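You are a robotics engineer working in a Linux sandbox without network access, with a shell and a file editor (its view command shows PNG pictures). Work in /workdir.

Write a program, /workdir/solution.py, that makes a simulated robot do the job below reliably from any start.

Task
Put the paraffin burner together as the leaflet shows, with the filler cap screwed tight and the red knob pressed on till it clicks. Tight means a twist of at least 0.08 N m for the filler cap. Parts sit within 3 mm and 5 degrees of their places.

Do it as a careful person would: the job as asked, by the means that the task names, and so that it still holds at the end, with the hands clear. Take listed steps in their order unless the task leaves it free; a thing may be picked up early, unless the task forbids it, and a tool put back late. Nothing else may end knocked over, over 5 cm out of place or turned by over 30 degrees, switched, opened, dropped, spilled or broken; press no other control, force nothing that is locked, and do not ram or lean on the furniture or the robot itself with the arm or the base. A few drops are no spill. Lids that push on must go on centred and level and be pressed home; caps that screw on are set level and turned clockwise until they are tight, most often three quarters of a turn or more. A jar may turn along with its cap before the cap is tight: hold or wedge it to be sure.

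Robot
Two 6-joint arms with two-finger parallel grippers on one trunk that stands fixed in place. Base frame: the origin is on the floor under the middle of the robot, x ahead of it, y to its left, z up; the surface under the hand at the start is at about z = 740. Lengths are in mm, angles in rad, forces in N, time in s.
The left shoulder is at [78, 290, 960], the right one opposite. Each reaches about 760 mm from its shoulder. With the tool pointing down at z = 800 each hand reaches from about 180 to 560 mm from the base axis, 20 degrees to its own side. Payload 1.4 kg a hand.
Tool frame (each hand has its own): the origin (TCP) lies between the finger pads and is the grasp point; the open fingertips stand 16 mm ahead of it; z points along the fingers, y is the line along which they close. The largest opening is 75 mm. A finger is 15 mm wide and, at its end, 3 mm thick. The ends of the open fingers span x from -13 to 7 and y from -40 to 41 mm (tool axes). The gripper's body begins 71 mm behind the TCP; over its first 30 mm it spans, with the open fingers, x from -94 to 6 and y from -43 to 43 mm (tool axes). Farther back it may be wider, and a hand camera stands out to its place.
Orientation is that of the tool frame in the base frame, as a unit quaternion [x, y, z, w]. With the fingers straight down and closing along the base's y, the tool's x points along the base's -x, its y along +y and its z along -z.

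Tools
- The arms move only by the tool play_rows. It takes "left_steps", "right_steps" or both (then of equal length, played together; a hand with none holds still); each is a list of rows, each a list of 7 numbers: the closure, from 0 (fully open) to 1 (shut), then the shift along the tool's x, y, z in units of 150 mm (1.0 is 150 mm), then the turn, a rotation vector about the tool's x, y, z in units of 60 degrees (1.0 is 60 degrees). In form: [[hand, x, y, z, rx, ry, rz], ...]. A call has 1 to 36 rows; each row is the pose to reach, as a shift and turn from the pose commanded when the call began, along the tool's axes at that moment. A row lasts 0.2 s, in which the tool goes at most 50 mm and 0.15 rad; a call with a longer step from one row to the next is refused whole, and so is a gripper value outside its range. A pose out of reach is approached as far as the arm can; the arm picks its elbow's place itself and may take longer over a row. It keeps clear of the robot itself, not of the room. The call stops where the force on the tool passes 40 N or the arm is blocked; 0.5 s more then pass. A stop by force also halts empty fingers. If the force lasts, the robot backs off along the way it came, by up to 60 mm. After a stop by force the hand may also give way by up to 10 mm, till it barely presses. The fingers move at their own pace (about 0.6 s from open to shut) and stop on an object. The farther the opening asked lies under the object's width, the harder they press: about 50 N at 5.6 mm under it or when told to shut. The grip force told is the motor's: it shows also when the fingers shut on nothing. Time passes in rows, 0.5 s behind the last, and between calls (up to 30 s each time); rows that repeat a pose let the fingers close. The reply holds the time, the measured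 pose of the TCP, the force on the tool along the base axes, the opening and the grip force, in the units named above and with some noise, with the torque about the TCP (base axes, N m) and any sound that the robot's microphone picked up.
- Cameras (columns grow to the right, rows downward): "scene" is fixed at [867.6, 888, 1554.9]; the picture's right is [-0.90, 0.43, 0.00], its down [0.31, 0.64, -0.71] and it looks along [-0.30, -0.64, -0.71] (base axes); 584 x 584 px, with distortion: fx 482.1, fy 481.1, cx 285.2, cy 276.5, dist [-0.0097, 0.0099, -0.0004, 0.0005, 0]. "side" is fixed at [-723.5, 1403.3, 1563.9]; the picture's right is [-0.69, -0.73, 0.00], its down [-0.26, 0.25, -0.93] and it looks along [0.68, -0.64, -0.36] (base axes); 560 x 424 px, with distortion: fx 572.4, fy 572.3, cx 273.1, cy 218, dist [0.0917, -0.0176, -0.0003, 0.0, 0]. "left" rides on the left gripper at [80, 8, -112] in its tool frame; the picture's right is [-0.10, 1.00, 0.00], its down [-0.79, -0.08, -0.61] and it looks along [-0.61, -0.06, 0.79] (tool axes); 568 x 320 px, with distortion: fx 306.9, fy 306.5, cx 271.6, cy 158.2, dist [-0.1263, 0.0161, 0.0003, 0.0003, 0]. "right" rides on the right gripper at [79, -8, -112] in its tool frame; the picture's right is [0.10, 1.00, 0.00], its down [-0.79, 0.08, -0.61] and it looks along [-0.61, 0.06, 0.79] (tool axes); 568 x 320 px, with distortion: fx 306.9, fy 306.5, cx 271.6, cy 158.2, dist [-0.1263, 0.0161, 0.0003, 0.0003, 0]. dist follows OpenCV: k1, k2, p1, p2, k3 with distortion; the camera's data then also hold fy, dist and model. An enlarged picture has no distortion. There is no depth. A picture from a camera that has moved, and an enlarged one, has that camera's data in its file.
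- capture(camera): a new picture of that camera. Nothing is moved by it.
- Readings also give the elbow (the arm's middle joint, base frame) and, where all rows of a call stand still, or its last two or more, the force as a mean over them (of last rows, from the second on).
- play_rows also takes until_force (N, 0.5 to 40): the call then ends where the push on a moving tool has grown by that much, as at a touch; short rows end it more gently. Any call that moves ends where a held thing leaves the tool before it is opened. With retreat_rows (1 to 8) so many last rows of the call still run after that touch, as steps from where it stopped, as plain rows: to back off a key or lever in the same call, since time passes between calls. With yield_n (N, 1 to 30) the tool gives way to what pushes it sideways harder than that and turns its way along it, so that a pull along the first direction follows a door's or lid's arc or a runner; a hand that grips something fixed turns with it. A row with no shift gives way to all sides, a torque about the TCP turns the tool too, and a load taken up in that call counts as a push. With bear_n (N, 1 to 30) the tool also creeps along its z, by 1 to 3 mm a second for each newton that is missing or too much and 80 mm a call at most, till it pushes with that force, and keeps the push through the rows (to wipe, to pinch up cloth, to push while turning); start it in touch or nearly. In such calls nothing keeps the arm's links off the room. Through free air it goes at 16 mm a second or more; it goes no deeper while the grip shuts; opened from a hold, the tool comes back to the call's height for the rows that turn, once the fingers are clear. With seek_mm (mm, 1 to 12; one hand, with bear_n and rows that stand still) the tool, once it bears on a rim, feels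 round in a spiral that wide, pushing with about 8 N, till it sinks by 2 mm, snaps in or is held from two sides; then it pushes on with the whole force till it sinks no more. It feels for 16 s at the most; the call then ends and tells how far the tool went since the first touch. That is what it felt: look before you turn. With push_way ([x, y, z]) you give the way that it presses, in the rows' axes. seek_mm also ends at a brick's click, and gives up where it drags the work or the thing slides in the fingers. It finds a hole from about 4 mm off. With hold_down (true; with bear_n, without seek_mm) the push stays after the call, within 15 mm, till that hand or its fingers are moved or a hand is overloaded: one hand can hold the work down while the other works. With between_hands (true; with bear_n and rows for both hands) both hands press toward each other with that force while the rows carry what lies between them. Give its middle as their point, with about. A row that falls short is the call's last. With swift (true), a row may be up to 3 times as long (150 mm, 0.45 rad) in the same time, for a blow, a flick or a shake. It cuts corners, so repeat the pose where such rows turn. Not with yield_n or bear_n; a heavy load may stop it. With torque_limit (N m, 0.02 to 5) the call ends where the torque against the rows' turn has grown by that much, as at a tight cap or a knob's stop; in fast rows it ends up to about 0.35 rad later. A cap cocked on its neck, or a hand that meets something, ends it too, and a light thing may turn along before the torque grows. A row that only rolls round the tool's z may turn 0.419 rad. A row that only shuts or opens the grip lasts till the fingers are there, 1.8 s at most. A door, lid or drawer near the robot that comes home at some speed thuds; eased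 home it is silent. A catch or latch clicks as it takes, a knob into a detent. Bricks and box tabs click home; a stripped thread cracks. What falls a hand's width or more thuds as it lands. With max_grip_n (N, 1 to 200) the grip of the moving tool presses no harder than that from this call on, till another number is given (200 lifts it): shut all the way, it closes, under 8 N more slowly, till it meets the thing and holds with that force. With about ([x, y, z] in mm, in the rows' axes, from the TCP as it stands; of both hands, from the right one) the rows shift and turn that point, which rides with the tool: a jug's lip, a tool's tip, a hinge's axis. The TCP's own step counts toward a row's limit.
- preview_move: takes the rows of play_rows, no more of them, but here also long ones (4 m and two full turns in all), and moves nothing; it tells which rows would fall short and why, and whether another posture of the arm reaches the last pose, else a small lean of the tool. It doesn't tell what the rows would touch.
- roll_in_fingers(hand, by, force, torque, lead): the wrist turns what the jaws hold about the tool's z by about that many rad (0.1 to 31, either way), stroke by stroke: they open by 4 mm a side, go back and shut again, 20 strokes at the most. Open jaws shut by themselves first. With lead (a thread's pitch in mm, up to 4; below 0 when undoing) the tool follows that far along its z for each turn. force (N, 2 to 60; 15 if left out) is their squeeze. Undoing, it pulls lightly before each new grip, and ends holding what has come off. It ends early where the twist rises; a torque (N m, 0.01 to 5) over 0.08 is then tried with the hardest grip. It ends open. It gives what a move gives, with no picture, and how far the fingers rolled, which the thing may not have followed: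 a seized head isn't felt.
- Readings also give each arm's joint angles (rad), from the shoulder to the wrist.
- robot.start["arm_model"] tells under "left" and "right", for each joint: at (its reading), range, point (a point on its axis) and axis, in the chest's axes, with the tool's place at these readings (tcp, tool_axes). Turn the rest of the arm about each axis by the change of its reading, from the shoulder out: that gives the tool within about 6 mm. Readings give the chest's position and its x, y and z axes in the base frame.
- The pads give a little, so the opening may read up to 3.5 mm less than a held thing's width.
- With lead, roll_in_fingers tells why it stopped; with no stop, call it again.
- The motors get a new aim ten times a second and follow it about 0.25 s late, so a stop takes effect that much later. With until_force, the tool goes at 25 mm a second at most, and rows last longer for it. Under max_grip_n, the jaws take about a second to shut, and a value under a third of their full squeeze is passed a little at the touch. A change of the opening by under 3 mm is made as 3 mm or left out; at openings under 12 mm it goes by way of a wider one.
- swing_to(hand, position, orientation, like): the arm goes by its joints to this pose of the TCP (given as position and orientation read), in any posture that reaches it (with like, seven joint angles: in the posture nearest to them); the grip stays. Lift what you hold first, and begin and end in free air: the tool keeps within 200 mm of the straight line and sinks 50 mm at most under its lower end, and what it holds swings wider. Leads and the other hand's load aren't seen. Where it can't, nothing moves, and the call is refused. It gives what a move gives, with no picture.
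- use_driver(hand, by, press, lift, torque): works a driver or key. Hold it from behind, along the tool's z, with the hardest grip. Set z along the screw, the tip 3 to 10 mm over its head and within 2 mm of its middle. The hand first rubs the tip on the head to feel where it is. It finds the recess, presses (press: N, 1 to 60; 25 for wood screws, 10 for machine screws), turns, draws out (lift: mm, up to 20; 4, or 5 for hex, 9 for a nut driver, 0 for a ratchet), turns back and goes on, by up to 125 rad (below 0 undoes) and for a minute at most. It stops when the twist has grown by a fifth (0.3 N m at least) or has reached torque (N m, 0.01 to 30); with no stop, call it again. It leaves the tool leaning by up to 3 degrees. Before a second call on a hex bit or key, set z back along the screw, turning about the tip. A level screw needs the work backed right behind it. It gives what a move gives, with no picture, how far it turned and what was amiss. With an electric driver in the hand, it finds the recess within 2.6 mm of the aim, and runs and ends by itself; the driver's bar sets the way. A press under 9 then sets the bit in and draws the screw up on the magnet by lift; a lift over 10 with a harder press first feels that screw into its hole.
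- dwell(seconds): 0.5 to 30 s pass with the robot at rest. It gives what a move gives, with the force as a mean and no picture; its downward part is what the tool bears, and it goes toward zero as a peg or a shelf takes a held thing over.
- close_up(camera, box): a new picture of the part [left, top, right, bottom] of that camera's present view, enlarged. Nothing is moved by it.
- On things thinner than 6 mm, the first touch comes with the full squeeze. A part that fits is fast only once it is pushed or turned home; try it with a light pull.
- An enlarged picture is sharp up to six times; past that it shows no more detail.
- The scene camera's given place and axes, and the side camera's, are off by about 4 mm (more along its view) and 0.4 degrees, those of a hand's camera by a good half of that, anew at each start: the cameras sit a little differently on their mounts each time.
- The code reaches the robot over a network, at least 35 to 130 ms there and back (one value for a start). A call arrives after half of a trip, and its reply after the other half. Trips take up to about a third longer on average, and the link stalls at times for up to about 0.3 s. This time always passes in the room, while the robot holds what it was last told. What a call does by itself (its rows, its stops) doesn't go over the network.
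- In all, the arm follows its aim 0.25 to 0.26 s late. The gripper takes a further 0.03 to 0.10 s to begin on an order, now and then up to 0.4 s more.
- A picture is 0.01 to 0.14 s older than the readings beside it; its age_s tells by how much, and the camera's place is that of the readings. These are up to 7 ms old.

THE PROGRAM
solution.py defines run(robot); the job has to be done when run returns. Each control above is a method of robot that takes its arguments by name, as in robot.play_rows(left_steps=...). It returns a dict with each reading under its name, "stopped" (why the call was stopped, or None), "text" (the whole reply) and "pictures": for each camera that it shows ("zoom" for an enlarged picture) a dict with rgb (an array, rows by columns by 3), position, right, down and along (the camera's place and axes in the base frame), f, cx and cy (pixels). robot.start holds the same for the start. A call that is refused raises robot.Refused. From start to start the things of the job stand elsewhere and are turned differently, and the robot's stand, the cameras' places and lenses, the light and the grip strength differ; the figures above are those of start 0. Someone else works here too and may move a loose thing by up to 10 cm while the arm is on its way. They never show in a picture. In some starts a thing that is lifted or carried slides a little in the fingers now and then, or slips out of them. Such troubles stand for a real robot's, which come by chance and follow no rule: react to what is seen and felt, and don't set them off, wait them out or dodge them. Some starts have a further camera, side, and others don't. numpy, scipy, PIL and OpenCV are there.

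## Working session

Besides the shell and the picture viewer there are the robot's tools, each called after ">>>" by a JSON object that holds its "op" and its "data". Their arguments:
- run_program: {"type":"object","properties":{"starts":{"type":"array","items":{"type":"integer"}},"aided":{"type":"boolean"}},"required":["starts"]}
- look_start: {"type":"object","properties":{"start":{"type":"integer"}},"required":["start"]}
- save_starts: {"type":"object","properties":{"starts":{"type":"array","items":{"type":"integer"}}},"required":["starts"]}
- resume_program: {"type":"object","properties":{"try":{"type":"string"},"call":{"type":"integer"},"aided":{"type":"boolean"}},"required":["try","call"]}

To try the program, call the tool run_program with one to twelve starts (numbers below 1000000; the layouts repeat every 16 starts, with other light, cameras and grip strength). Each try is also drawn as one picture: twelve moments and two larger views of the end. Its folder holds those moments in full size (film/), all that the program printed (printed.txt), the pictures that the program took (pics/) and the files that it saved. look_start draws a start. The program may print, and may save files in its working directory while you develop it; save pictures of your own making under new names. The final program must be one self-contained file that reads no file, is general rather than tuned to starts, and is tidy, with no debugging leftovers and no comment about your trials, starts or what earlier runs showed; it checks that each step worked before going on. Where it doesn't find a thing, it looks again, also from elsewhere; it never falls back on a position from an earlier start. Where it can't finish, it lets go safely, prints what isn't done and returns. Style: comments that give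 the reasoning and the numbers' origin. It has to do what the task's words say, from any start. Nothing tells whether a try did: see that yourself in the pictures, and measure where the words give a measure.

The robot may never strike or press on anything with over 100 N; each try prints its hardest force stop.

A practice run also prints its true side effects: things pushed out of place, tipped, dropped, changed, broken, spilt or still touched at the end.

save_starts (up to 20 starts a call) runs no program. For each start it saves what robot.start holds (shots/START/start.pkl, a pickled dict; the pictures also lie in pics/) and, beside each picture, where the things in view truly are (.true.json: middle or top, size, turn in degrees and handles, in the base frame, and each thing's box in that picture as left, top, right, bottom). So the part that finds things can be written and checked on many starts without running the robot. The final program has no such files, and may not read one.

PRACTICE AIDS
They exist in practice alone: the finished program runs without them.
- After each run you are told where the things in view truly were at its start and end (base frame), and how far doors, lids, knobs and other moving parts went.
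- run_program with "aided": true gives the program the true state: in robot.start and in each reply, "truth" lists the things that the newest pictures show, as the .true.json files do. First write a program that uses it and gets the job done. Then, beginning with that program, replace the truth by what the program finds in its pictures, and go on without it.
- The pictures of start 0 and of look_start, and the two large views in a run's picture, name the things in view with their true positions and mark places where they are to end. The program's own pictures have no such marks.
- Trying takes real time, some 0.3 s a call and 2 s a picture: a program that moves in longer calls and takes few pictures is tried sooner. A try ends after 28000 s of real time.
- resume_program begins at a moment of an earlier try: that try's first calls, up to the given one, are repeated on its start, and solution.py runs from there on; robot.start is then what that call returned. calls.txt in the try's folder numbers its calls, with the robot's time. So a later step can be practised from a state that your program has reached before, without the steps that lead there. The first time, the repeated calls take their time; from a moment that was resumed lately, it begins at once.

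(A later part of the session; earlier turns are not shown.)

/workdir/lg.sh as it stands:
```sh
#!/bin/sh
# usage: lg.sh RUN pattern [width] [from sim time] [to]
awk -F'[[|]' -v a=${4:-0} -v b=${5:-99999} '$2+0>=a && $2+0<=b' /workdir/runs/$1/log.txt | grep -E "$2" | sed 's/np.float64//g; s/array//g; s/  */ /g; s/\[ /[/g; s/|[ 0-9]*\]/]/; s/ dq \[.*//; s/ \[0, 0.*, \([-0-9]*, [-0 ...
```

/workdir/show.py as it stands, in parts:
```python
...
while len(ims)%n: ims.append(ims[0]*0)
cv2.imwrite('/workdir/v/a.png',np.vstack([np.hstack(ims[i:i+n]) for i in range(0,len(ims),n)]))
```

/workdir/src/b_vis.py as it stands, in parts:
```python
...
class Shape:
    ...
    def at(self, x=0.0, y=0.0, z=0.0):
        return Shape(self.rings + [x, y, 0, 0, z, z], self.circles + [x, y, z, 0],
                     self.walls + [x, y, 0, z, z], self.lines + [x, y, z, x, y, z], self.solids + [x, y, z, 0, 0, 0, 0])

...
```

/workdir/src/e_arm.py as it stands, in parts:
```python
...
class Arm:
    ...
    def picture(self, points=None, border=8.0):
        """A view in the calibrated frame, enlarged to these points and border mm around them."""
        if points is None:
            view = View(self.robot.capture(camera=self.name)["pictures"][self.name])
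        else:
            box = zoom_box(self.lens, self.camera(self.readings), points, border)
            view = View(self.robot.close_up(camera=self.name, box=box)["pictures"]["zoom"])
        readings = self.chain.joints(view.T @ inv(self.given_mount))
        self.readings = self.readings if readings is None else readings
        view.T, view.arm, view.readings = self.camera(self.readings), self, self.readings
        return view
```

```bash
cd /workdir && cat > at.py <<'EOF'
# at.py run:time[:k] ... pictures taken at or just before these sim times
import sys,cv2,glob,numpy as np
ims=[]
for a in sys.argv[2:]:
    run,t=a.split(':'); run=run.replace('_','_start'); n=0
    for l in open(f'/workdir/runs/{run}/calls.txt'):
        w=l.split()
        if len(w)>3 and w[0].isdigit() and float(w[1])<=float(t) and w[3] in('capture','close_up'): n+=1
    fs=sorted(f for f in glob.glob(f'/workdir/runs/{run}/pics/*.png') if '/000_' not in f); print(len(fs),n,fs[n-1])
    ims.append(cv2.resize((255*(cv2.imread(fs[n-1])[::-1,::-1]/255.)**.7).astype(np.uint8),(852,480),interpolation=cv2.INTER_CUBIC))
n=int(sys.argv[1])
while len(ims)%n: ims.append(ims[0]*0)
cv2.imwrite('/workdir/v/a.png',np.vstack([np.hstack(ims[i:i+n]) for i in range(0,len(ims),n)]))
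EOF
python3 at.py 2 021_112:629.6 021_120:710.6; ./lg.sh 021_start120 "  turn " 120 600 730 | awk '{printf "%s ", $6}' | tr -d ']'; echo; ./lg.sh 021_start122 "  turn " 120 | awk '{printf "%s ", $6}' | tr -d ']'
```

```text
328 81 /workdir/runs/021_start112/pics/211_zoom.png
338 82 /workdir/runs/021_start120/pics/164_left.png
5.21 5.99 5.6 5.43 5.13 5.15 5.03 5.34 5.39 5.13 4.82 5.05 5.11 5.62 4.81 4.66 4.21 4.45 4.16 4.07 3.82 3.49 3.54 -3.44 -3.02 -3.3 -3.69 -3.61 -3.27 -3.81 -3.39 -3.54 -3.86 -3.75 -3.54 -3.63 -3.48 -4.26 -3.93 -4.23 -4.37 -4.76 -4.99 -4.76 -5.46 -5.23 -6.05 -6.16 -6.31 -5.62 -6.14 -5.67 -6.46 -5.7 -6.03 -6.46 -6.79 -6.41 
3.73 3.51 3.47 3.43 3.22 3.04 3.25 3.09 3.01 2.77 2.72 2.64 2.62 2.58 2.46 2.58 2.47 2.29 2.02 2.26 1.69 1.69 1.56 -3.46 -3.46 -3.18 -3.33 -2.91 -3.18 -3.35 -3.36 -3.38 -3.68 -3.7 -3.51 -3.64 -3.74 -3.91 -3.83 -4.07 -4.12 -3.96 -3.94 -4.08 -4.38 -4.56 -3.09 -3.12 -3.07 -3.05 -3.12 -3.46 -3.24 -3.35 -3.55 -3.78 -3.53 -3.73 -3.79 -3.84 -3.66 -3.65 -3.72 -3.96 -4.25 -4.49 -4.81 -4.71 -4.99 -3.91 -3.92 -4.04 -3.67 -4.32 -4.39 -4.45 
```

View /workdir/v/a.png

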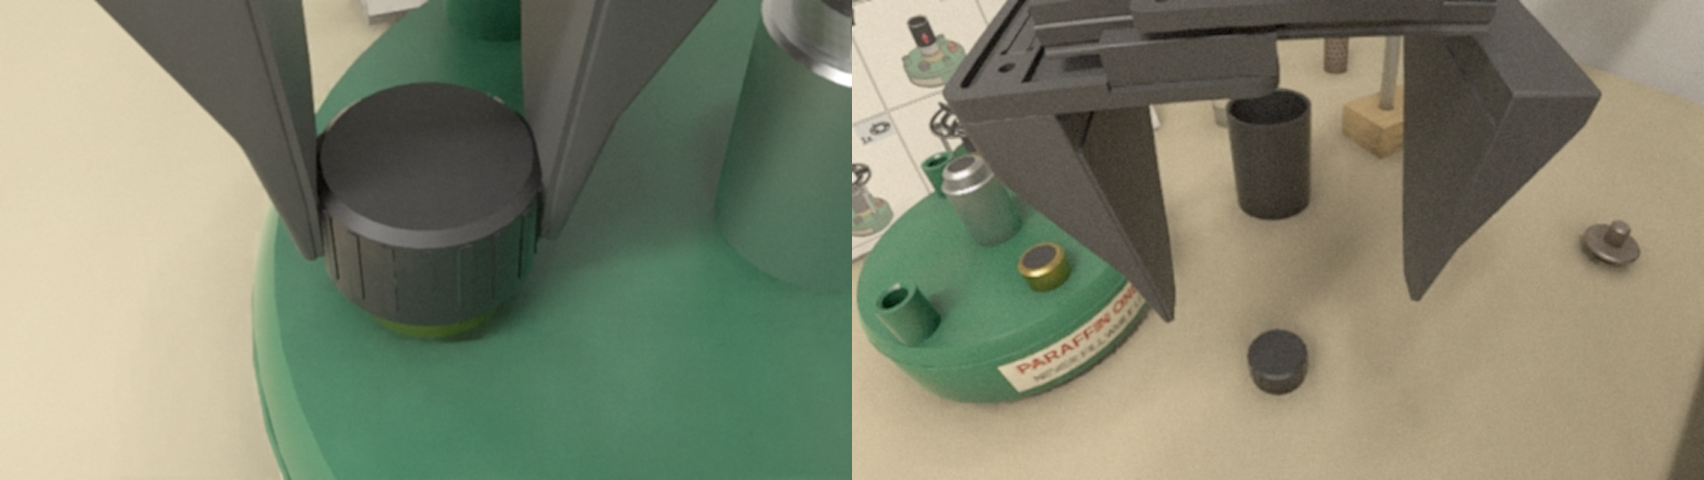

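```bash
cd /workdir && ls runs/021_start112/pics | sed -n '1,14p' | tr '\n' ' '; head -12 runs/021_start112/calls.txt | cut -c1-100 | tr '\n' ';'; ls runs/021_start112/pics | tail -2; grep -cE "capture|close_up" runs/021_start112/calls.txt; grep -E "capture|close_up" runs/021_start112/calls.txt | tail -1
```

```text
000_left.json 000_left.png 000_right.json 000_right.png 000_scene.json 000_scene.png 000_side.json 000_side.png 001_left.json 001_left.png 002_zoom.json 002_zoom.png 006_zoom.json 006_zoom.png 1 0.4 s capture;2 3.3 s close_up;3 6.6 s swing_to;4 11.0 s play_rows;5 11.1 s close_up;6 11.8 s capture;7 17.0 s play_rows;8 17.1 s close_up;9 17.8 s capture;10 25.9 s play_rows;11 28.3 s play_rows;12 28.4 s close_up;996_zoom.json
996_zoom.png
328
951 2206.6 s close_up
```

```bash
cd /workdir && ls && wc src/*.py exp/dbg.py && cat src/h_hands.py
```

```text
at.py
dev.py
exp
ins.py
layouts.pkl
lg.sh
mk.sh
pics
rep.py
runs
sheet.py
shots
show.py
solution.py
src
src_bak1
src_bak2
src_bak3
src_v1
src_v2
src_v3
start0
tw.py
v
   134    595   4264 src/a_kin.py
   365   2739  19629 src/b_vis.py
    65    656   4291 src/c_parts.py
    72    582   4090 src/d_cal.py
   246   1807  13469 src/e_arm.py
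   227   1522  11511 src/f_room.py
   259   2028  16541 src/g_eyes.py
   258   1988  14995 src/h_hands.py
   298   2054  16969 src/i_job.py
    70    485   4065 exp/dbg.py
  1994  14456 109824 total


# ---------------------------------------------------------------- taking and setting down

class Hands(Lookout):
    """Choosing grips, picking parts up and setting them down."""
    DETOUR = 7.0      # the cost of handling a part twice
    SQUEEZE = 40.0    # N; with less, a push of 10 N beside the pads turns a part in them
    PUSHES = (0, 0, 0.5, 1, 2, 4, 7, 12, 18, 24, 30, 36)   # N; the task gives up to about 25 for a push fit, and friction takes some

    def placing(self, arm, part, hold, T, lift, opening, skip, any_turn=False):
        """The least risky way to have a part, held so, stand at T and be raised by lift: its cost and the part's pose."""
        if part.round or any_turn:
            turns = [pose(T[:3, 3], yawed(arm.bearing(T[:3, 3]) + swing - facing(inv(hold)))) for swing in SWINGS]
        else:
            turns = [T @ pose(R=yawed(np.radians(a))) for a in FINS]
        best, body = (np.inf, None), hand_balls(opening)
        for P in turns:
            G = P @ inv(hold)
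            # Swung aside or leaning far, the hand sees less of the work and the wrist gives more.
            cost = 0.8 * wrap(facing(G) - arm.bearing(G[:3, 3])) ** 2 + (pitch_of(G) - 0.15) ** 2
            if cost < best[0]:
                cost += self.room.risk(arm, [G, raised(G, lift)] + [backed(G, d) for d in (12, 25, 40, 55)], body, skip)
                best = min(best, (cost, P), key=lambda choice: choice[0])
        return best

    def seat(self, part):
        return self.tank.T @ pose(part.seat)

    def over(self, part):
        """How far above its seat a part passes 20 mm over what is round the seat."""
        solids = self.tank.shape.solids
        near = np.linalg.norm(solids[:, :2] - part.seat[:2], axis=1) - solids[:, 6] < part.corners[-1, 0] + 5
        return (solids[near, 2] + solids[near, 5]).max() + 20 - part.seat[2]

    def lift(self, part, T):
        """How far a part at T has to rise to be free of the table, the holder or the burner."""
        x, y, z = apply(inv(self.seat(part)), T[:3, 3])
        return max(self.over(part) - z, 25) if np.hypot(x, y) < 15 else 25 if part.slot is None else 40

    def taking(self, arm, part, hold, T):
        part.T, now = T, part.T
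        cost, P = self.placing(arm, part, hold, T, self.lift(part, T), part.opening, [])
        part.T = now
        return cost + (part.wariness("take", arm, hold) if T is now else 0), P

    def mounting(self, arm, part, hold):
        """A leaning hand counts against it once more: pressing down drives such a hand outward."""
        cost, P = self.placing(arm, part, hold, self.seat(part), self.over(part), part.ajar, [part])
        return cost + 3 * pitch_of(inv(hold)) ** 2 + part.wariness("mount", arm, hold), P

    def ways(self, part):
        """All pairs of an arm and a hold, and what it costs to mount a part with each."""
        ways = [(arm, hold) for arm in self.arms for hold in part.holds()]
        return ways, np.array([self.mounting(arm, part, hold)[0] for arm, hold in ways])

    def spots(self, part):
        """Free places on the table, among the things that stand on it and in easy reach of both arms."""
        points = lattice([500, 500, 0], 30) + [350, 100, self.calibration.table]
        room = self.room.distances(points + 20 * UP, 0, [part])[2:].min(0) - part.corners[-1, 0]
        edge = (points[:, :2] @ self.room.rim[:, :2].T + self.room.rim[:, 2]).max(1)
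        reach = np.array([np.linalg.norm(points[:, :2] - arm.chain.base[:2], axis=1) for arm in self.arms])
        scores = 1000 - np.abs(reach - 400).max(0) + 2 * np.minimum(room, 100)
        return [pose(points[k]) for k in peaks(scores * (room > 30) * (edge < -10 - part.corners[-1, 0]), points, 60, 12)]

    def relays(self, part, ways, mounts):
        """Spots to stand a part on, each with the cost of taking it anew there and mounting it."""
        good = np.flatnonzero(mounts < mounts.min() + 3)
        return [(self.DETOUR + min((self.taking(ways[k][0], part, ways[k][1], S)[0] + mounts[k] for k in good), default=np.inf), S)
                for S in self.spots(part)]

    def plan(self, parts):
        """The handiest of some like parts, and the arm and hold to take it with: to its seat or to the other arm."""
        ways, mounts = self.ways(parts[0])
        takes = np.array([[self.taking(arm, part, hold, part.T)[0] for arm, hold in ways] for part in parts])
        n, k = np.unravel_index(np.argmin(takes + mounts), takes.shape)
        cost, part, way = takes[n, k] + mounts[k], parts[n], ways[k]
        direct = cost
        if cost > min(takes.min() + mounts.min() + self.DETOUR, 30):
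            nearest = parts[np.argmin(takes.min(1))]
            firsts = list(zip(takes[parts.index(nearest)], ways))
            firsts += [(self.taking(arm, nearest, hold, nearest.T)[0] + self.DETOUR, (arm, hold))
                       for arm in self.arms for hold in nearest.far_holds()]
            for onward, S in self.relays(nearest, ways, mounts):
                for first, (arm, hold) in sorted(firsts, key=lambda each: each[0])[:6]:
                    total = first + onward + (self.standing(arm, nearest, hold, S)[0] if first + onward < cost else 0)
                    if total < cost:
                        cost, part, way = total, nearest, (arm, hold)
        say("plan", part.name, cost, way[0].name, np.degrees(pitch_of(inv(way[1]))), 'direct' if cost == direct else 'relay', "takes", takes.min(), "mounts", mounts.min(), 'direct', direct)
        if cost == np.inf:
            raise Trouble("no hand can bring the %s to its place" % part.name)
        return part, *way

    def standing(self, arm, part, hold, S):
        return self.placing(arm, part, hold, S, 25, part.opening, [part], any_turn=True)

    def back_off(self, arm, distance):
        """Draw a hand straight back, as far as its reach allows."""
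        for T in (backed(arm.T, d) for d in np.arange(distance, 0, -10)):
            if arm.margin(T) > 0.01:
                return arm.go(T)

    def moved_away(self, thing):
        whole = self.holder if thing in self.legs and thing.slot is not None else thing
        whole.lose(whole.T[:3, 3])
        for leg in self.legs:
            if whole is self.holder and leg.slot is not None:
                leg.T = None
        raise Trouble("the %s isn't where it was" % whole.name)

    def review(self, arm, part):
        """Make sure that what stood near a part still stands there, as far as it shows."""
        wide = self.look(arm)
        for thing in [self.holder] + self.parts:
            if thing.T is not None and thing is not part and not (thing in self.legs and thing.slot is not None):
                others, wide.hiders = wide.hiders, {each: T for each, T in wide.hiders.items() if each is not thing}
                shown = len(wide.edges(thing.shape, thing.T, 4.0)[0]) / (len(wide.edges(thing.shape, thing.T, 4.0, True)[0]) + 1)
                clear = wide.unhidden(thing.outline(thing.T)).mean()
                wide.hiders = others
                if np.linalg.norm(thing.T[:3, 3] - part.T[:3, 3]) < 150 + thing.size and shown * clear > 0.75:
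                    T = self.measure(arm, thing, thing.T, 20)
                    self.moved_away(thing) if T is None else self.found(thing, T)

    def close_in(self, arm, part, hold):
        """Bring the open fingers round a part by sight, from 55 mm off, and shut them."""
        sightings = 0
        for near in (False, True, True, True):
            seen = self.measure(arm, part, part.T, 5 if near else 10, hidden=part.T)
            if seen is not None:
                part.T, sightings = seen, sightings + 1
            elif near and not sightings:
                break
            G = pose(apply(part.T, part.grip), level(part.T)[:3, :3]) @ pose(-part.grip) @ inv(hold)
            say("grasp miss", twist_between(G, arm.T) * [1, 1, 1, 57, 57, 57])
            if not near:
                arm.approach(raised(G, 8))
            elif (np.abs(twist_between(G, arm.T)[:3]) < [2.5, 1.5, 2.5]).all():
                break
            arm.settle(G, 1.0)
        if sightings:
            arm.fingers(0, max_grip_n=self.SQUEEZE)
            say("width", arm.width, arm.reply[arm.name + "_grasp_force"], twist_between(G, arm.T) * [1, 1, 1, 57, 57, 57])
        if not part.fills(arm.width) or not sightings:
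            arm.fingers(part.opening)
            self.back_off(arm, 55)
            self.moved_away(part)

    def take(self, arm, part, hold):
        """Pick a standing part up."""
        seen = None
        self.park(self.room.other(arm))
        for swing in (0, 0.7, -0.7):
            if seen is None and self.face(arm, apply(part.T, part.grip), swing, 0.2, 220 + part.size, [part]):
                seen = self.measure(arm, part, part.T, 20)
        if seen is None:
            self.moved_away(part)
        part.T = seen
        self.review(arm, part)
        cost, P = self.taking(arm, part, hold, part.T)
        if cost == np.inf or not self.travel(arm, backed(P @ inv(hold), 55), part.opening):
            raise part.snag("take", arm, hold, "there is no way to the " + part.name)
        part.T = P
        self.close_in(arm, part, hold)
        # The pads centre the part and stand it square to themselves.
        hold, lift = inv(arm.T) @ part.T, self.lift(part, part.T)
        point = apply(hold, part.grip) * [1, 0, 1]
        R = rot(np.cross(hold[:3, 1], [0, np.sign(hold[1, 1]), 0])) @ hold[:3, :3]
        arm.load, arm.hold, part.T, part.slot = part, pose(point - R @ part.grip, R), None, None
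        arm.go(raised(arm.T, lift), lag=arm.lag, stride=6.0)
        self.check_load(arm)

    def check_load(self, arm):
        """Give a part up for lost when the fingers have shut on nothing."""
        part = arm.load
        if part and not part.fills(arm.width):
            arm.load = None
            part.lose(arm.T[:3, 3])
            raise Trouble("the %s slipped out of the fingers" % part.name)

    def lower(self, arm, S, error, most):
        """Lower a held part along the upright through S till it is there or stuck; tells how far above S it stays.

        error takes the readings to the truth; most gives the hardest push (N) at each height. The arm gives 4 to 12 mm
        for each newton, and not just downward. So each short step aims at the upright itself, and a push is laid on top
        of it, only where the part sticks, as what the joints give under a force straight down.
        """
        def height():
            self.check_load(arm)
            rel = inv(S) @ error @ arm.T @ arm.hold
            say('    at', rel[:3, 3], 'tilt', np.degrees(rel[:2, 2]), 'push', self.PUSHES[stuck], 'F', arm.force, 'dq', arm.lag * 1000, 'w', arm.width)
            return rel[2, 3]

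        stuck = 0
        z = lowest = height()
        while z > 0.5 and stuck < len(self.PUSHES) and self.PUSHES[stuck] <= most(z):
            # Led round in a spiral, the joints and the rim stop sticking, and the part finds its way in from 4 mm off.
            # On a rim the step has to be short for that, or it would drive the foot outward.
            step = 0.5 if stuck > 1 and most(z) < 10 else min(10.0 if most(z) > 10 else 4.5, z + 2) + 3 * (stuck == 1)
            T = inv(error) @ raised(S, z - step) @ inv(arm.hold)
            radii = np.interp(range(32), [0, 20, 32], [1.5, min(stuck + 2, 8), 0]) if stuck > 1 else []
            arm.go(*[pose([*around(r, 45 * k), 0]) @ T for k, r in enumerate(radii)], T,
                   lag=arm.trim + arm.yielding(self.PUSHES[stuck]), stride=8 if stuck else 3)
            z = height()
            stuck = stuck + 1 if lowest - z < 1 else max(stuck - (lowest - z > 0.7 * step), 0)
            lowest = min(lowest, z)
        return z

    def let_go(self, arm):
        """Ease off, open and draw back; tells where the part was left."""
        part, P = arm.load, arm.T @ arm.hold
        arm.go(arm.T)
        arm.fingers(part.ajar)
        arm.load = None
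        self.back_off(arm, 55)
        return P

    def set_down(self, arm, spots, dearest=np.inf):
        """Stand what a hand holds on the best of some spots, given with the costs that follow; False if none will do."""
        part, other = arm.load, self.room.other(arm)
        choices = [(onward + cost, P) for onward, S in spots if onward < dearest
                   for cost, P in [self.standing(arm, part, arm.hold, S)] if onward + cost < dearest]
        for cost, S in sorted(choices, key=lambda choice: choice[0]):
            say("set down at", S[:2, 3], cost, dearest)
            if self.travel(arm, raised(S, 30) @ inv(arm.hold)):
                self.check_load(arm)
                self.face(other, apply(arm.T @ arm.hold, part.middle), 0, 0.6, 300)
                self.sight_load(arm, part)
                arm.approach(raised(S, 16) @ inv(arm.hold))
                arm.settle(raised(S, 8) @ inv(arm.hold), 1.0)
                # The table's height is known to about 3 mm.
                self.lower(arm, raised(S, -4), np.eye(4), lambda z: 2 * (z > 7))
                self.found(part, level(self.let_go(arm)))
                return True
        return False

    def find_load(self, views, part, tool, hold, reach):
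        """A held part's pose in views, given the tool's and the last known hold; it may have slid or turned since."""
        cov = spread([3, 1.5, 3], [0.7, 3], 0.01 if part.round else 1.0, part.grip)
        fit = locate(views, part.shape, tool @ hold, reach, cov)
        if fit.support < 0.4 * part.crisp:
            turns = [pose(part.grip) @ pose(R=rot(a * hold[1, :3])) @ pose(-part.grip) for a in np.arange(-0.7, 0.71, 0.035)]
            cov = spread([10, 1.5, 10], [0.7, 20], 0.01 if part.round else 1.0, part.grip)
            turned = locate(views, part.shape, tool @ hold, np.maximum(reach, [16, 0, 16]), cov, turns, 1.3, 6)
            fit = turned if turned.support > max(1.25 * fit.support, 0.32 * part.crisp) else fit
        return fit

    def sight_load(self, arm, part):
        """Measure how a part lies in the fingers: by the hand's own camera, and for its lean by the other's too."""
        P = arm.T @ arm.hold
        views = [self.look(each, part.outline(P), 16, [part]) for each in (arm, self.room.other(arm))]
        own = self.find_load(views[:1], part, arm.T, arm.hold, [8, 2, 8])
        far = locate(views[1:], part.shape, own.T, 16, spread(10, 2, 0.01 if part.round else 1.0, part.grip), grain=1.4)
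        if far.support > 0.3 * part.crisp:
            views[1].T = pose(apply(own.T, part.grip) - apply(far.T, part.grip)) @ views[1].T
            own = refine(views, part.shape, own.T, own.T, spread([3, 1.5, 3], [0.7, 3], 0.01 if part.round else 1.0, part.grip))
        note("load " + part.name, views, [(part.shape, own.T)], own.support, own.count, far.support, twist_between(P, own.T) * [1, 1, 1, 57, 57, 57])
        if own.support > 0.3 * part.crisp:
            arm.hold = inv(arm.T) @ own.T
```

```bash
cd /workdir && cat src/i_job.py && cat exp/dbg.py
```

```text
# ---------------------------------------------------------------- the job

class Job(Hands):
    """Putting the parts onto the tank: one hand brings a part, the other one watches from the side."""

    def check_tank(self, arm, swing=0.0):
        """Measure the tank anew: it is light, and someone may have moved it."""
        burner = [self.tank] + [part for part in self.parts if part.placed]
        for each, aside in ((arm, 0), (arm, 0.6), (arm, -0.6), (self.room.other(arm), 0)):
            if self.face(each, apply(self.tank.T, [0, 0, 60]), swing + aside, 0.5, 330, burner) and self.sight_tank(each):
                return
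        raise Trouble("the tank doesn't show")

    def anchored(self, arm, points, pivot, turn=0.0, least=60):
        """A view of these points, its camera placed by the tank in it; what the arm reads wrong then drops out."""
        view = self.look(arm, points, 12, [self.tank])
        # On fewer than 450 edge points the fit can be some mm off, so a wider picture helps out.
        scant = len(view.edges(self.tank.shape, self.tank.T, 2.0)[0]) < 450
        views = [view] + ([self.look(arm, self.tank.outline(self.tank.T), 12, [self.tank])] if scant else [])
        fit = locate(views, self.tank.shape, self.tank.T, 12, spread(2.5, 0.3, 0.5 + 57 * turn, pivot), spins(0.03, turn), 1.0)
        DBG['anchor'] = DBG.get('anchor', [])[-3:] + [fit.support, fit.count * (-1 if scant else 1), apply(fit.T, pivot) - apply(self.tank.T, pivot)]
        if fit.support < 0.25 or fit.count < least * len(views):
            note("no tank", views, [(self.tank.shape, fit.T)], *DBG['anchor'][-3:])
            return None
        view.error = self.tank.T @ inv(fit.T)
        view.T, view.hiders[self.tank] = view.error @ view.T, self.tank.T
        return view

    def mouth(self, part):
        return apply(self.tank.T, [*part.seat[:2], part.mouth + 4])

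    def sight(self, arm, part, reach):
        """See a held part against the tank from two sides; gives what takes its pose as read to the true one."""
        self.check_load(arm)
        other, pivot, radius = self.room.other(arm), np.r_[part.seat[:2], part.mouth], part.corners[-1, 0] + 6
        below = apply(self.tank.T, [pivot + [*around(radius, a), z] for a in (0, 90, 180, 270) for z in (0, -25)])
        points = np.vstack([part.outline(arm.T @ arm.hold), below])
        views = own, _ = [self.anchored(each, points, pivot) for each in (arm, other)]
        if not own:
            # A hand that leans far looks over the tank; the other one then has to see both sides.
            self.sight_load(arm, part)
            swing = wrap(facing(other.T) - other.bearing(self.mouth(part)))
            if self.face(other, self.mouth(part), -0.8 * np.sign(swing), 0.5, 230):
                views.append(self.anchored(other, points, pivot))
        views = [view for view in views if view]
        if not views:
            raise Trouble("the tank isn't where it was")
        for view in views:
            view.hiders.pop(part)
        tool = own.error @ arm.T if own else arm.T
        fit = self.find_load(views, part, tool, arm.hold, [reach, 2 if own else reach, reach])
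        rel = inv(self.tank.T) @ fit.T
        note('sight ' + part.name, views, [(self.tank.shape, self.tank.T), (part.shape, fit.T)], *DBG['anchor'], '| part', fit.support, fit.count, 'dhold', twist_between(arm.hold, inv(tool) @ fit.T) * [1, 1, 1, 57, 57, 57])
        say('    off', rel[:3, 3] - pivot, 'tilt', np.degrees(rel[:2, 2]), 'sd', np.sqrt(np.diag(fit.cov)) * [1, 1, 1, 57, 57, 57] if fit.count else None)
        if fit.support < 0.25 * part.crisp:
            raise Trouble("the %s doesn't show in the fingers" % part.name)
        arm.hold = inv(tool) @ fit.T if own else arm.hold
        return fit.T @ inv(arm.T @ arm.hold)

    def align(self, arm, part, S):
        """Bring a held part upright and right over the mouth of its seat; gives the error of the readings there."""
        H, planned = raised(S, part.mouth - part.seat[2] + 6), arm.hold
        error = self.sight(arm, part, 10)
        if np.linalg.norm(twist_between(planned, arm.hold)[3:]) > 0.12:
            raise Trouble("the %s has turned in the fingers" % part.name)
        arm.approach(inv(error) @ raised(H, 8) @ inv(arm.hold))
        for _ in range(3):
            arm.settle(inv(error) @ H @ inv(arm.hold), 0.7)
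            expected, error = error @ arm.T @ arm.hold, self.sight(arm, part, 5)
            miss = twist_between(expected, error @ arm.T @ arm.hold)
            # The tightest fits, wick and collar, are still led in from 1 mm off.
            if np.hypot(*miss[:2]) < 1.0 and np.linalg.norm(miss[3:6 - part.round]) < 0.02:
                break
        arm.settle(inv(error) @ raised(H, -2) @ inv(arm.hold), 0.5)
        return error

    def insert(self, arm, part, S, error):
        """Lower an aligned part into its seat and press it home; False if it won't go."""
        if part.shape is KNOB:
            # Its spring begins right in the mouth. Pushed hard, the arm reads too low, so only the click tells.
            self.lower(arm, S, error, lambda z: 1)
            T = arm.T
            for push in self.PUSHES[5:]:
                if not arm.clicked:
                    arm.go(T, lag=arm.yielding(push), stride=6)
                    self.check_load(arm)
                    say('    press', push, (inv(S) @ error @ arm.T @ arm.hold)[:3, 3], arm.force)
            return arm.clicked
        thread = 5.0 if part.shape is CAP else 0      # the cap stops where its thread begins
        home, depth = raised(S, thread), part.mouth - part.seat[2] - thread
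        for aside, nearly in ((1.0, 2.5), (1.5, 1.5), (np.inf, 1.0)):
            # A part that still stands on the rim is never forced; one that is nearly home needs no more than a nudge.
            if self.lower(arm, home, error, lambda z: 7 if z > depth - 4 else 24 if z > nearly else 1) > 3:
                return False
            # It may have slid in the fingers instead of going in, and the play of stacked parts adds up to nearly 3 mm.
            error = self.sight(arm, part, 6)
            x, y, z = (inv(home) @ error @ arm.T @ arm.hold)[:3, 3]
            if z < 2.0 and np.hypot(x, y) < aside:
                return True
            if z < 2.0:
                arm.settle(inv(error) @ raised(home, 3) @ inv(arm.hold), 0.7)
        return False

    def mount(self, arm, part):
        """Put the part in a hand onto the burner."""
        other = self.room.other(arm)
        self.check_tank(other)
        cost, S = self.mounting(arm, part, arm.hold)
        if cost == np.inf or not self.travel(arm, raised(S, self.over(part)) @ inv(arm.hold)):
            raise part.snag("mount", arm, arm.hold, "there is no way to bring the %s to its place" % part.name)
        self.check_load(arm)
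        # The other camera tells most when it looks square to this one's heading.
        swing = wrap(facing(arm.T) - other.chain.side * np.pi / 2 - other.bearing(self.mouth(part)))
        self.face(other, self.mouth(part), np.clip(swing, -0.6, 0.6), 0.5, 230)
        hover, arm.clicked = arm.T, False
        try:
            if not self.insert(arm, part, S, self.align(arm, part, S)):
                raise Trouble("the %s won't go into its place" % part.name)
        except Trouble as trouble:
            arm.go(raised(arm.T, hover[2, 3] - arm.T[2, 3]), stride=6.0)
            raise part.snag("mount", arm, arm.hold, trouble)
        self.let_go(arm)
        part.T, part.placed = self.seat(part), True

    def stroke(self, part):
        """The arm and the poses for the longest clockwise stroke on the cap; the more upright the hand, the better."""
        swings, body, choices = np.radians(np.arange(120, -121, -10)), hand_balls(part.opening), []
        for arm in self.arms:
            for pitch in PITCHES:
                poses = [pinch(apply(part.T, part.grip), arm.bearing(part.T[:3, 3]) + swing, pitch, False) for swing in swings]
                free = [self.room.risk(arm, [G, backed(G, 25), backed(G, 55)], body) < 14 for G in poses]
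                choices += [(len(run) - 10 * abs(pitch) - part.wariness("take", arm, inv(poses[0])), arm, poses[run[0]:run[-1] + 1])
                            for run in np.split(np.arange(len(free)), np.flatnonzero(np.diff(free)) + 1) if free[run[0]] and len(run) > 3]
        if not choices:
            raise Trouble("there is no room to turn the filler cap")
        return max(choices, key=lambda choice: choice[0])[1:]

    def screw(self, part):
        """Turn the cap clockwise, 10 degrees at a time, till it is tight; tells how many steps that took.

        The joints' friction is as large as the 0.08 N m that are asked, so the twist reading has to pass 0.2. Or the
        other hand sees the tank turn along: that takes a twist of 0.2 or more, as the tank has to drag the arm with it.
        """
        self.check_tank(max(self.arms, key=lambda arm: np.linalg.norm(arm.T[:3, 3] - self.seat(part)[:3, 3])))
        part.T, part.missing = raised(self.seat(part), 3), False      # halfway down the thread
        arm, poses = self.stroke(part)
        other, hold = self.room.other(arm), inv(pinch(part.grip, 0, pitch_of(poses[0]), False))
        say("screw", arm.name, np.degrees(pitch_of(poses[0])), len(poses))
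        if not self.travel(arm, backed(poses[0], 55), part.opening):
            raise part.snag("take", arm, hold, "there is no way to the filler cap")
        for distance in (400, 520, 640):
            self.face(other, apply(self.tank.T, [0, 0, 60]), 0, 0.5, distance, [self.tank])
            if self.room.gaps(arm, [arm.joints(G) for G in poses], arm.body())[-1].min() > 15:
                break
        else:
            self.park(other)
        part.T = poses[0] @ hold
        self.close_in(arm, part, hold)
        centre = apply(part.T, part.grip)
        centre[2] = apply(self.seat(part), part.grip)[2] + 2
        poses = [pinch(centre, facing(G), pitch_of(G), False) for G in poses]
        points, pivot = self.tank.outline(self.tank.T), [0, 0, 60]
        start, twists = self.anchored(other, points, pivot, least=350), [0.0] * 3

        def tight(G):
            arm.go(G, lag=arm.yielding(4))
            twists.append(arm.reply[arm.name + "_moment"][2])
            say('  turn', len(twists), arm.T[:3, 3] - G[:3, 3], 'M', arm.reply[arm.name + '_moment'], 'F', arm.force, 'dq', arm.lag * 1000, 'w', arm.width)
            if not part.fills(arm.width):
                raise Trouble("the fingers came off the filler cap")
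            if start and np.mean(twists[-2:]) > 0.1:      # running free, it reads about 0.05
                now = self.anchored(other, points, pivot, 0.2, 350)
                say('     tank turned', now and np.degrees(heading_of((now.error @ inv(start.error))[:, 0])), DBG['anchor'][-3:])
                if now and heading_of((now.error @ inv(start.error))[:, 0]) > 0.035:
                    return True
            return min(twists[-2:]) > 0.2 or np.mean(twists[-4:]) > 0.2 or len(twists) > 100      # the thread takes 75 steps

        try:
            while not any(tight(G) for G in poses[1:]):
                arm.go(arm.T)
                arm.fingers(part.ajar)
                arm.go(*poses[::-1])
                arm.fingers(0)
        finally:
            arm.go(arm.T)
            arm.fingers(part.opening)
            self.back_off(arm, 55)
            self.check_tank(other)
            part.T = self.seat(part)
        return len(twists) - 3

    def inspect(self, part):
        """Where a part lies that was let go of on its seat, as both hands see it; None if it doesn't show."""
        S = part.T = self.seat(part)
        points = np.vstack([part.outline(raised(S, height)) for height in (-15, 10)])
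        views = [view for view in (self.anchored(arm, points, part.seat) for arm in self.arms) if view]
        for view in views:
            view.hiders.pop(part)
        leans, spin = [pose(R=rot(w)) for w in lattice([0.14, 0.14, 0], 0.07)], 0.01 if part.round else 1
        fit = locate(views, part.shape, S, [3, 3, 8], spread([2, 2, 8], 2, spin))
        if fit.support < 0.35 * part.crisp:
            askew = locate(views, part.shape, raised(S, 10), [8, 8, 22], spread([5, 5, 15], 8, spin), leans, 1.3, 6)
            fit = askew if askew.support > 1.2 * fit.support else fit
        rel = inv(S) @ fit.T
        if views: note('after ' + part.name, views, [(self.tank.shape, self.tank.T), (part.shape, fit.T)], fit.support, fit.count, rel[:3, 3], np.degrees(rel[:2, 2]), *DBG['anchor'])
        say('TRUTH', truth_rel(self.robot, part))
        return fit.T if fit.support > 0.3 * part.crisp else None

    def finish(self, part):
        """Check that a part is down on its seat, which leaves it under 3 mm of play; a doubt gets a second look.

        A quarter turn of the cap is 0.6 mm. If it stands higher than that, it is tried once more.
        """
        highest = 0.6 if part.shape is CAP and self.screw(part) > 8 else 2.2
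        near, far = sorted(self.arms, key=lambda arm: np.linalg.norm(arm.T[:3, 3] - apply(self.seat(part), part.grip)))
        for looks in ([(near, 0)], [(far, 0.3 * far.chain.side), (near, -0.5 * near.chain.side)]):
            for look in looks:
                self.check_tank(*look)
            T = self.inspect(part)
            miss = np.zeros(6) if T is None else twist_between(self.seat(part), T)
            home = miss[2] < highest and np.hypot(*miss[:2]) < 3.5 and np.hypot(*miss[3:5]) < np.radians(4)
            if home and T is not None:
                break
        if not home:
            part.T, part.placed = T, part.shape is CAP
            raise Trouble("the %s isn't home" % part.name)
        # Only the parts in the middle have more play than the pictures have error.
        self.tank.shape += part.shape.at(*part.seat + miss[:3] * [1, 1, 0] * (not part.seat[:2].any()))
        part.T, part.done = None, True

    def step(self, part):
        """One move toward having a part in its place."""
        if part.placed:
            return self.finish(part)
        for arm in self.arms:
            self.check_load(arm)
            if arm.load:
                direct, (ways, mounts) = self.mounting(arm, part, arm.hold)[0], self.ways(part)
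                if direct < mounts.min() + self.DETOUR + 3 or not self.set_down(arm, self.relays(part, ways, mounts), direct):
                    self.mount(arm, part)
                return
        if part.T is None or any(thing.last is not None for thing in self.room.things):
            for arm in self.arms:
                self.back_off(arm, self.calibration.table + 200 - arm.T[2, 3])
            self.search()
        like = [each for each in self.parts if each.shape is part.shape and each.T is not None]
        if not like:
            raise Trouble("the %s is nowhere to be seen" % part.name)
        source, arm, hold = self.plan([part] if part in like and part.slot is None else like)
        for name in ("T", "slot", "missing", "last"):       # any leg will do for any socket
            vars(source)[name], vars(part)[name] = vars(part)[name], vars(source)[name]
        self.take(arm, part, hold)

    def assemble(self):
        self.calibrate()
        self.search()
        for part in self.parts:
            if part is self.legs[0]:
                # The far legs first, so that no hand has to reach over one.
                base = min((arm.chain.base for arm in self.arms), key=lambda base: np.linalg.norm(base - self.tank.T[:3, 3]))
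                seats = sorted((leg.seat for leg in self.legs), key=lambda seat: -np.linalg.norm(apply(self.tank.T, seat) - base))
                for leg, seat in zip(self.legs, seats):
                    leg.seat = seat
            troubles = 0
            for _ in range(30):
                try:
                    self.step(part)
                except Trouble as trouble:
                    troubles += 4 if "nowhere" in str(trouble) else 1
                    print("At the %s: %s." % (part.name, trouble))
                    say("TROUBLE", part.name, trouble)
                if part.done or troubles > 8:
                    break
            if not part.done:
                return

    def withdraw(self):
        """Stand down whatever is still held and take the hands away."""
        for arm in self.arms:
            try:
                if arm.load:
                    self.set_down(arm, [(0, S) for S in self.spots(arm.load)])
                self.park(arm)
            except Trouble as trouble:
                print("On leaving: %s." % trouble)


def run(robot):
    job = Job(robot)
    try:
        job.assemble()
    except Trouble as trouble:
        print("Given up: %s." % trouble)
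    job.withdraw()
    left = [part.name for part in job.parts if not part.done]
    print("Not in place: %s." % ", ".join(left) if left else "The burner is put together.")


# ---- dev only
import pickle, time
np.set_printoptions(precision=2, suppress=True, linewidth=200)
LOG = open('log.txt', 'w')
DBG = dict(n=0, t0=time.time(), robot=None, notes=[])
def say(*a):
    print('[%5.0f|%4.0f %4.0f]' % (DBG.get('time', 0), time.time() - DBG['t0'], time.process_time()), *[np.round(x, 2) if isinstance(x, (float, np.floating)) else x for x in a], flush=True, file=LOG)
def note(tag, views, items, *rest):
    DBG['n'] += 1
    say('#%d' % DBG['n'], tag, *rest)
    ims = []
    for view in views:
        im = (255 * (view.rgb[:, :, ::-1] / 255.) ** .7).astype(np.uint8)
        im[view.free == 0] = im[view.free == 0] // 2 + np.array([40, 0, 0], np.uint8)
        im = cv2.resize(im, None, fx=1.5, fy=1.5, interpolation=cv2.INTER_CUBIC)
        saved = view.hiders
        for k, (shape, T) in enumerate(items):
            view.hiders = {t: P for t, P in saved.items() if t.shape is not shape}
            for u, v in (view.edges(shape, T, 2.0)[1] + .5) * 1.5 - .5:
                cv2.circle(im, (int(round(u * 4)), int(round(v * 4))), 3, [(255, 0, 255), (0, 255, 255), (255, 255, 0)][k % 3], -1, cv2.LINE_AA, 2)
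        view.hiders = saved
        ims.append(im[::-1, ::-1] if im.shape[0] < im.shape[1] else im)
    im = np.ascontiguousarray(np.hstack(ims))
    cv2.putText(im, '%d %s' % (DBG['n'], tag), (5, 20), 0, .6, (0, 0, 255), 2)
    cv2.imwrite('n%03d.jpg' % DBG['n'], im, [cv2.IMWRITE_JPEG_QUALITY, 88])
    rec = dict(tag=tag, items=[(vars(s), T) for s, T in items], rest=rest,
               views=[dict(T=v.T, q=getattr(v, 'readings', None), arm=getattr(getattr(v, 'arm', None), 'name', None), f=v.f, c=v.c, rgb=cv2.imencode('.png', v.rgb)[1], free=cv2.imencode('.png', v.free)[1], hiders=[(t.name, vars(t.shape), P) for t, P in v.hiders.items()]) for v in views])
    pickle.dump(rec, open('n%03d.pkl' % DBG['n'], 'wb'))
_read = Arm.read
def _logged(self, reply):
    _read(self, reply)
    DBG['time'] = reply['time']
    if time.time() - DBG['t0'] > 14000 and not DBG.get('over'):
        DBG['over'] = True
        raise SystemExit('dev time limit')
    if 'truth' in reply: DBG['truth'] = reply['truth']
    extra = [l for l in reply['text'].split('\n') if l and not l.startswith(('left_', 'right_', 'time', 'chest', 'left joints', 'right joints'))]
    if extra and reply['time'] > 0: say('  REPLY', self.name, extra)
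Arm.read = _logged
NAMES = {'knob': 'wick knob', 'filler cap': 'filler cap', 'wick': 'burner wick', 'collar': 'burner collar', 'narrow tube': 'narrow flame tube', 'wide tube': 'wide flame tube', 'jacket': 'burner jacket', 'spreader': 'flame spreader', 'leg': 'burner leg', 'pot stand': 'pot stand', 'tank': 'paraffin burner tank', 'leg holder': 'leg holder'}
def tpose(t): return pose([t["centre"][0], t["centre"][1], t["foot_top_z"][0]], yawed(np.radians(t["yaw"] + (30 if "tank" in t["name"] or "stand" in t["name"] else 0))))
def from_truth(job, truth):
    left = list(truth)
    for thing in job.room.things:
        for t in left:
            if t['name'] == NAMES.get(thing.name):
                thing.T = tpose(t); left.remove(t); break
def truth_now(robot):
    r = robot.capture(camera='scene')
    return r.get('truth', [])
def truth_rel(robot, part):
    if 'truth' not in robot.start: return None
    tr = truth_now(robot); K = [tpose(t) for t in tr if 'tank' in t['name']]
    if not K: return None
    c = [(apply(inv(K[0]), [t['centre'][0], t['centre'][1], t['foot_top_z'][0]]) - part.seat, t.get('tilt')) for t in tr if t['name'] == NAMES[part.name]]
    return min(c, key=lambda p: np.linalg.norm(p[0]), default=None), 'tank', K[0][:2, 3], round(np.degrees(heading_of(K[0][:, 0])))

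_run = run
def run(robot):
    import cProfile, pstats, resource
    prof = cProfile.Profile()
    try:
        prof.runcall(_run, robot) if PROFILE else _run(robot)
    finally:
        say('END rss', resource.getrusage(resource.RUSAGE_SELF).ru_maxrss // 1024)
        pickle.dump(DBG.get('sightings'), open('sightings.pkl', 'wb'))
        if PROFILE: prof.dump_stats('prof.out')
PROFILE = False
```

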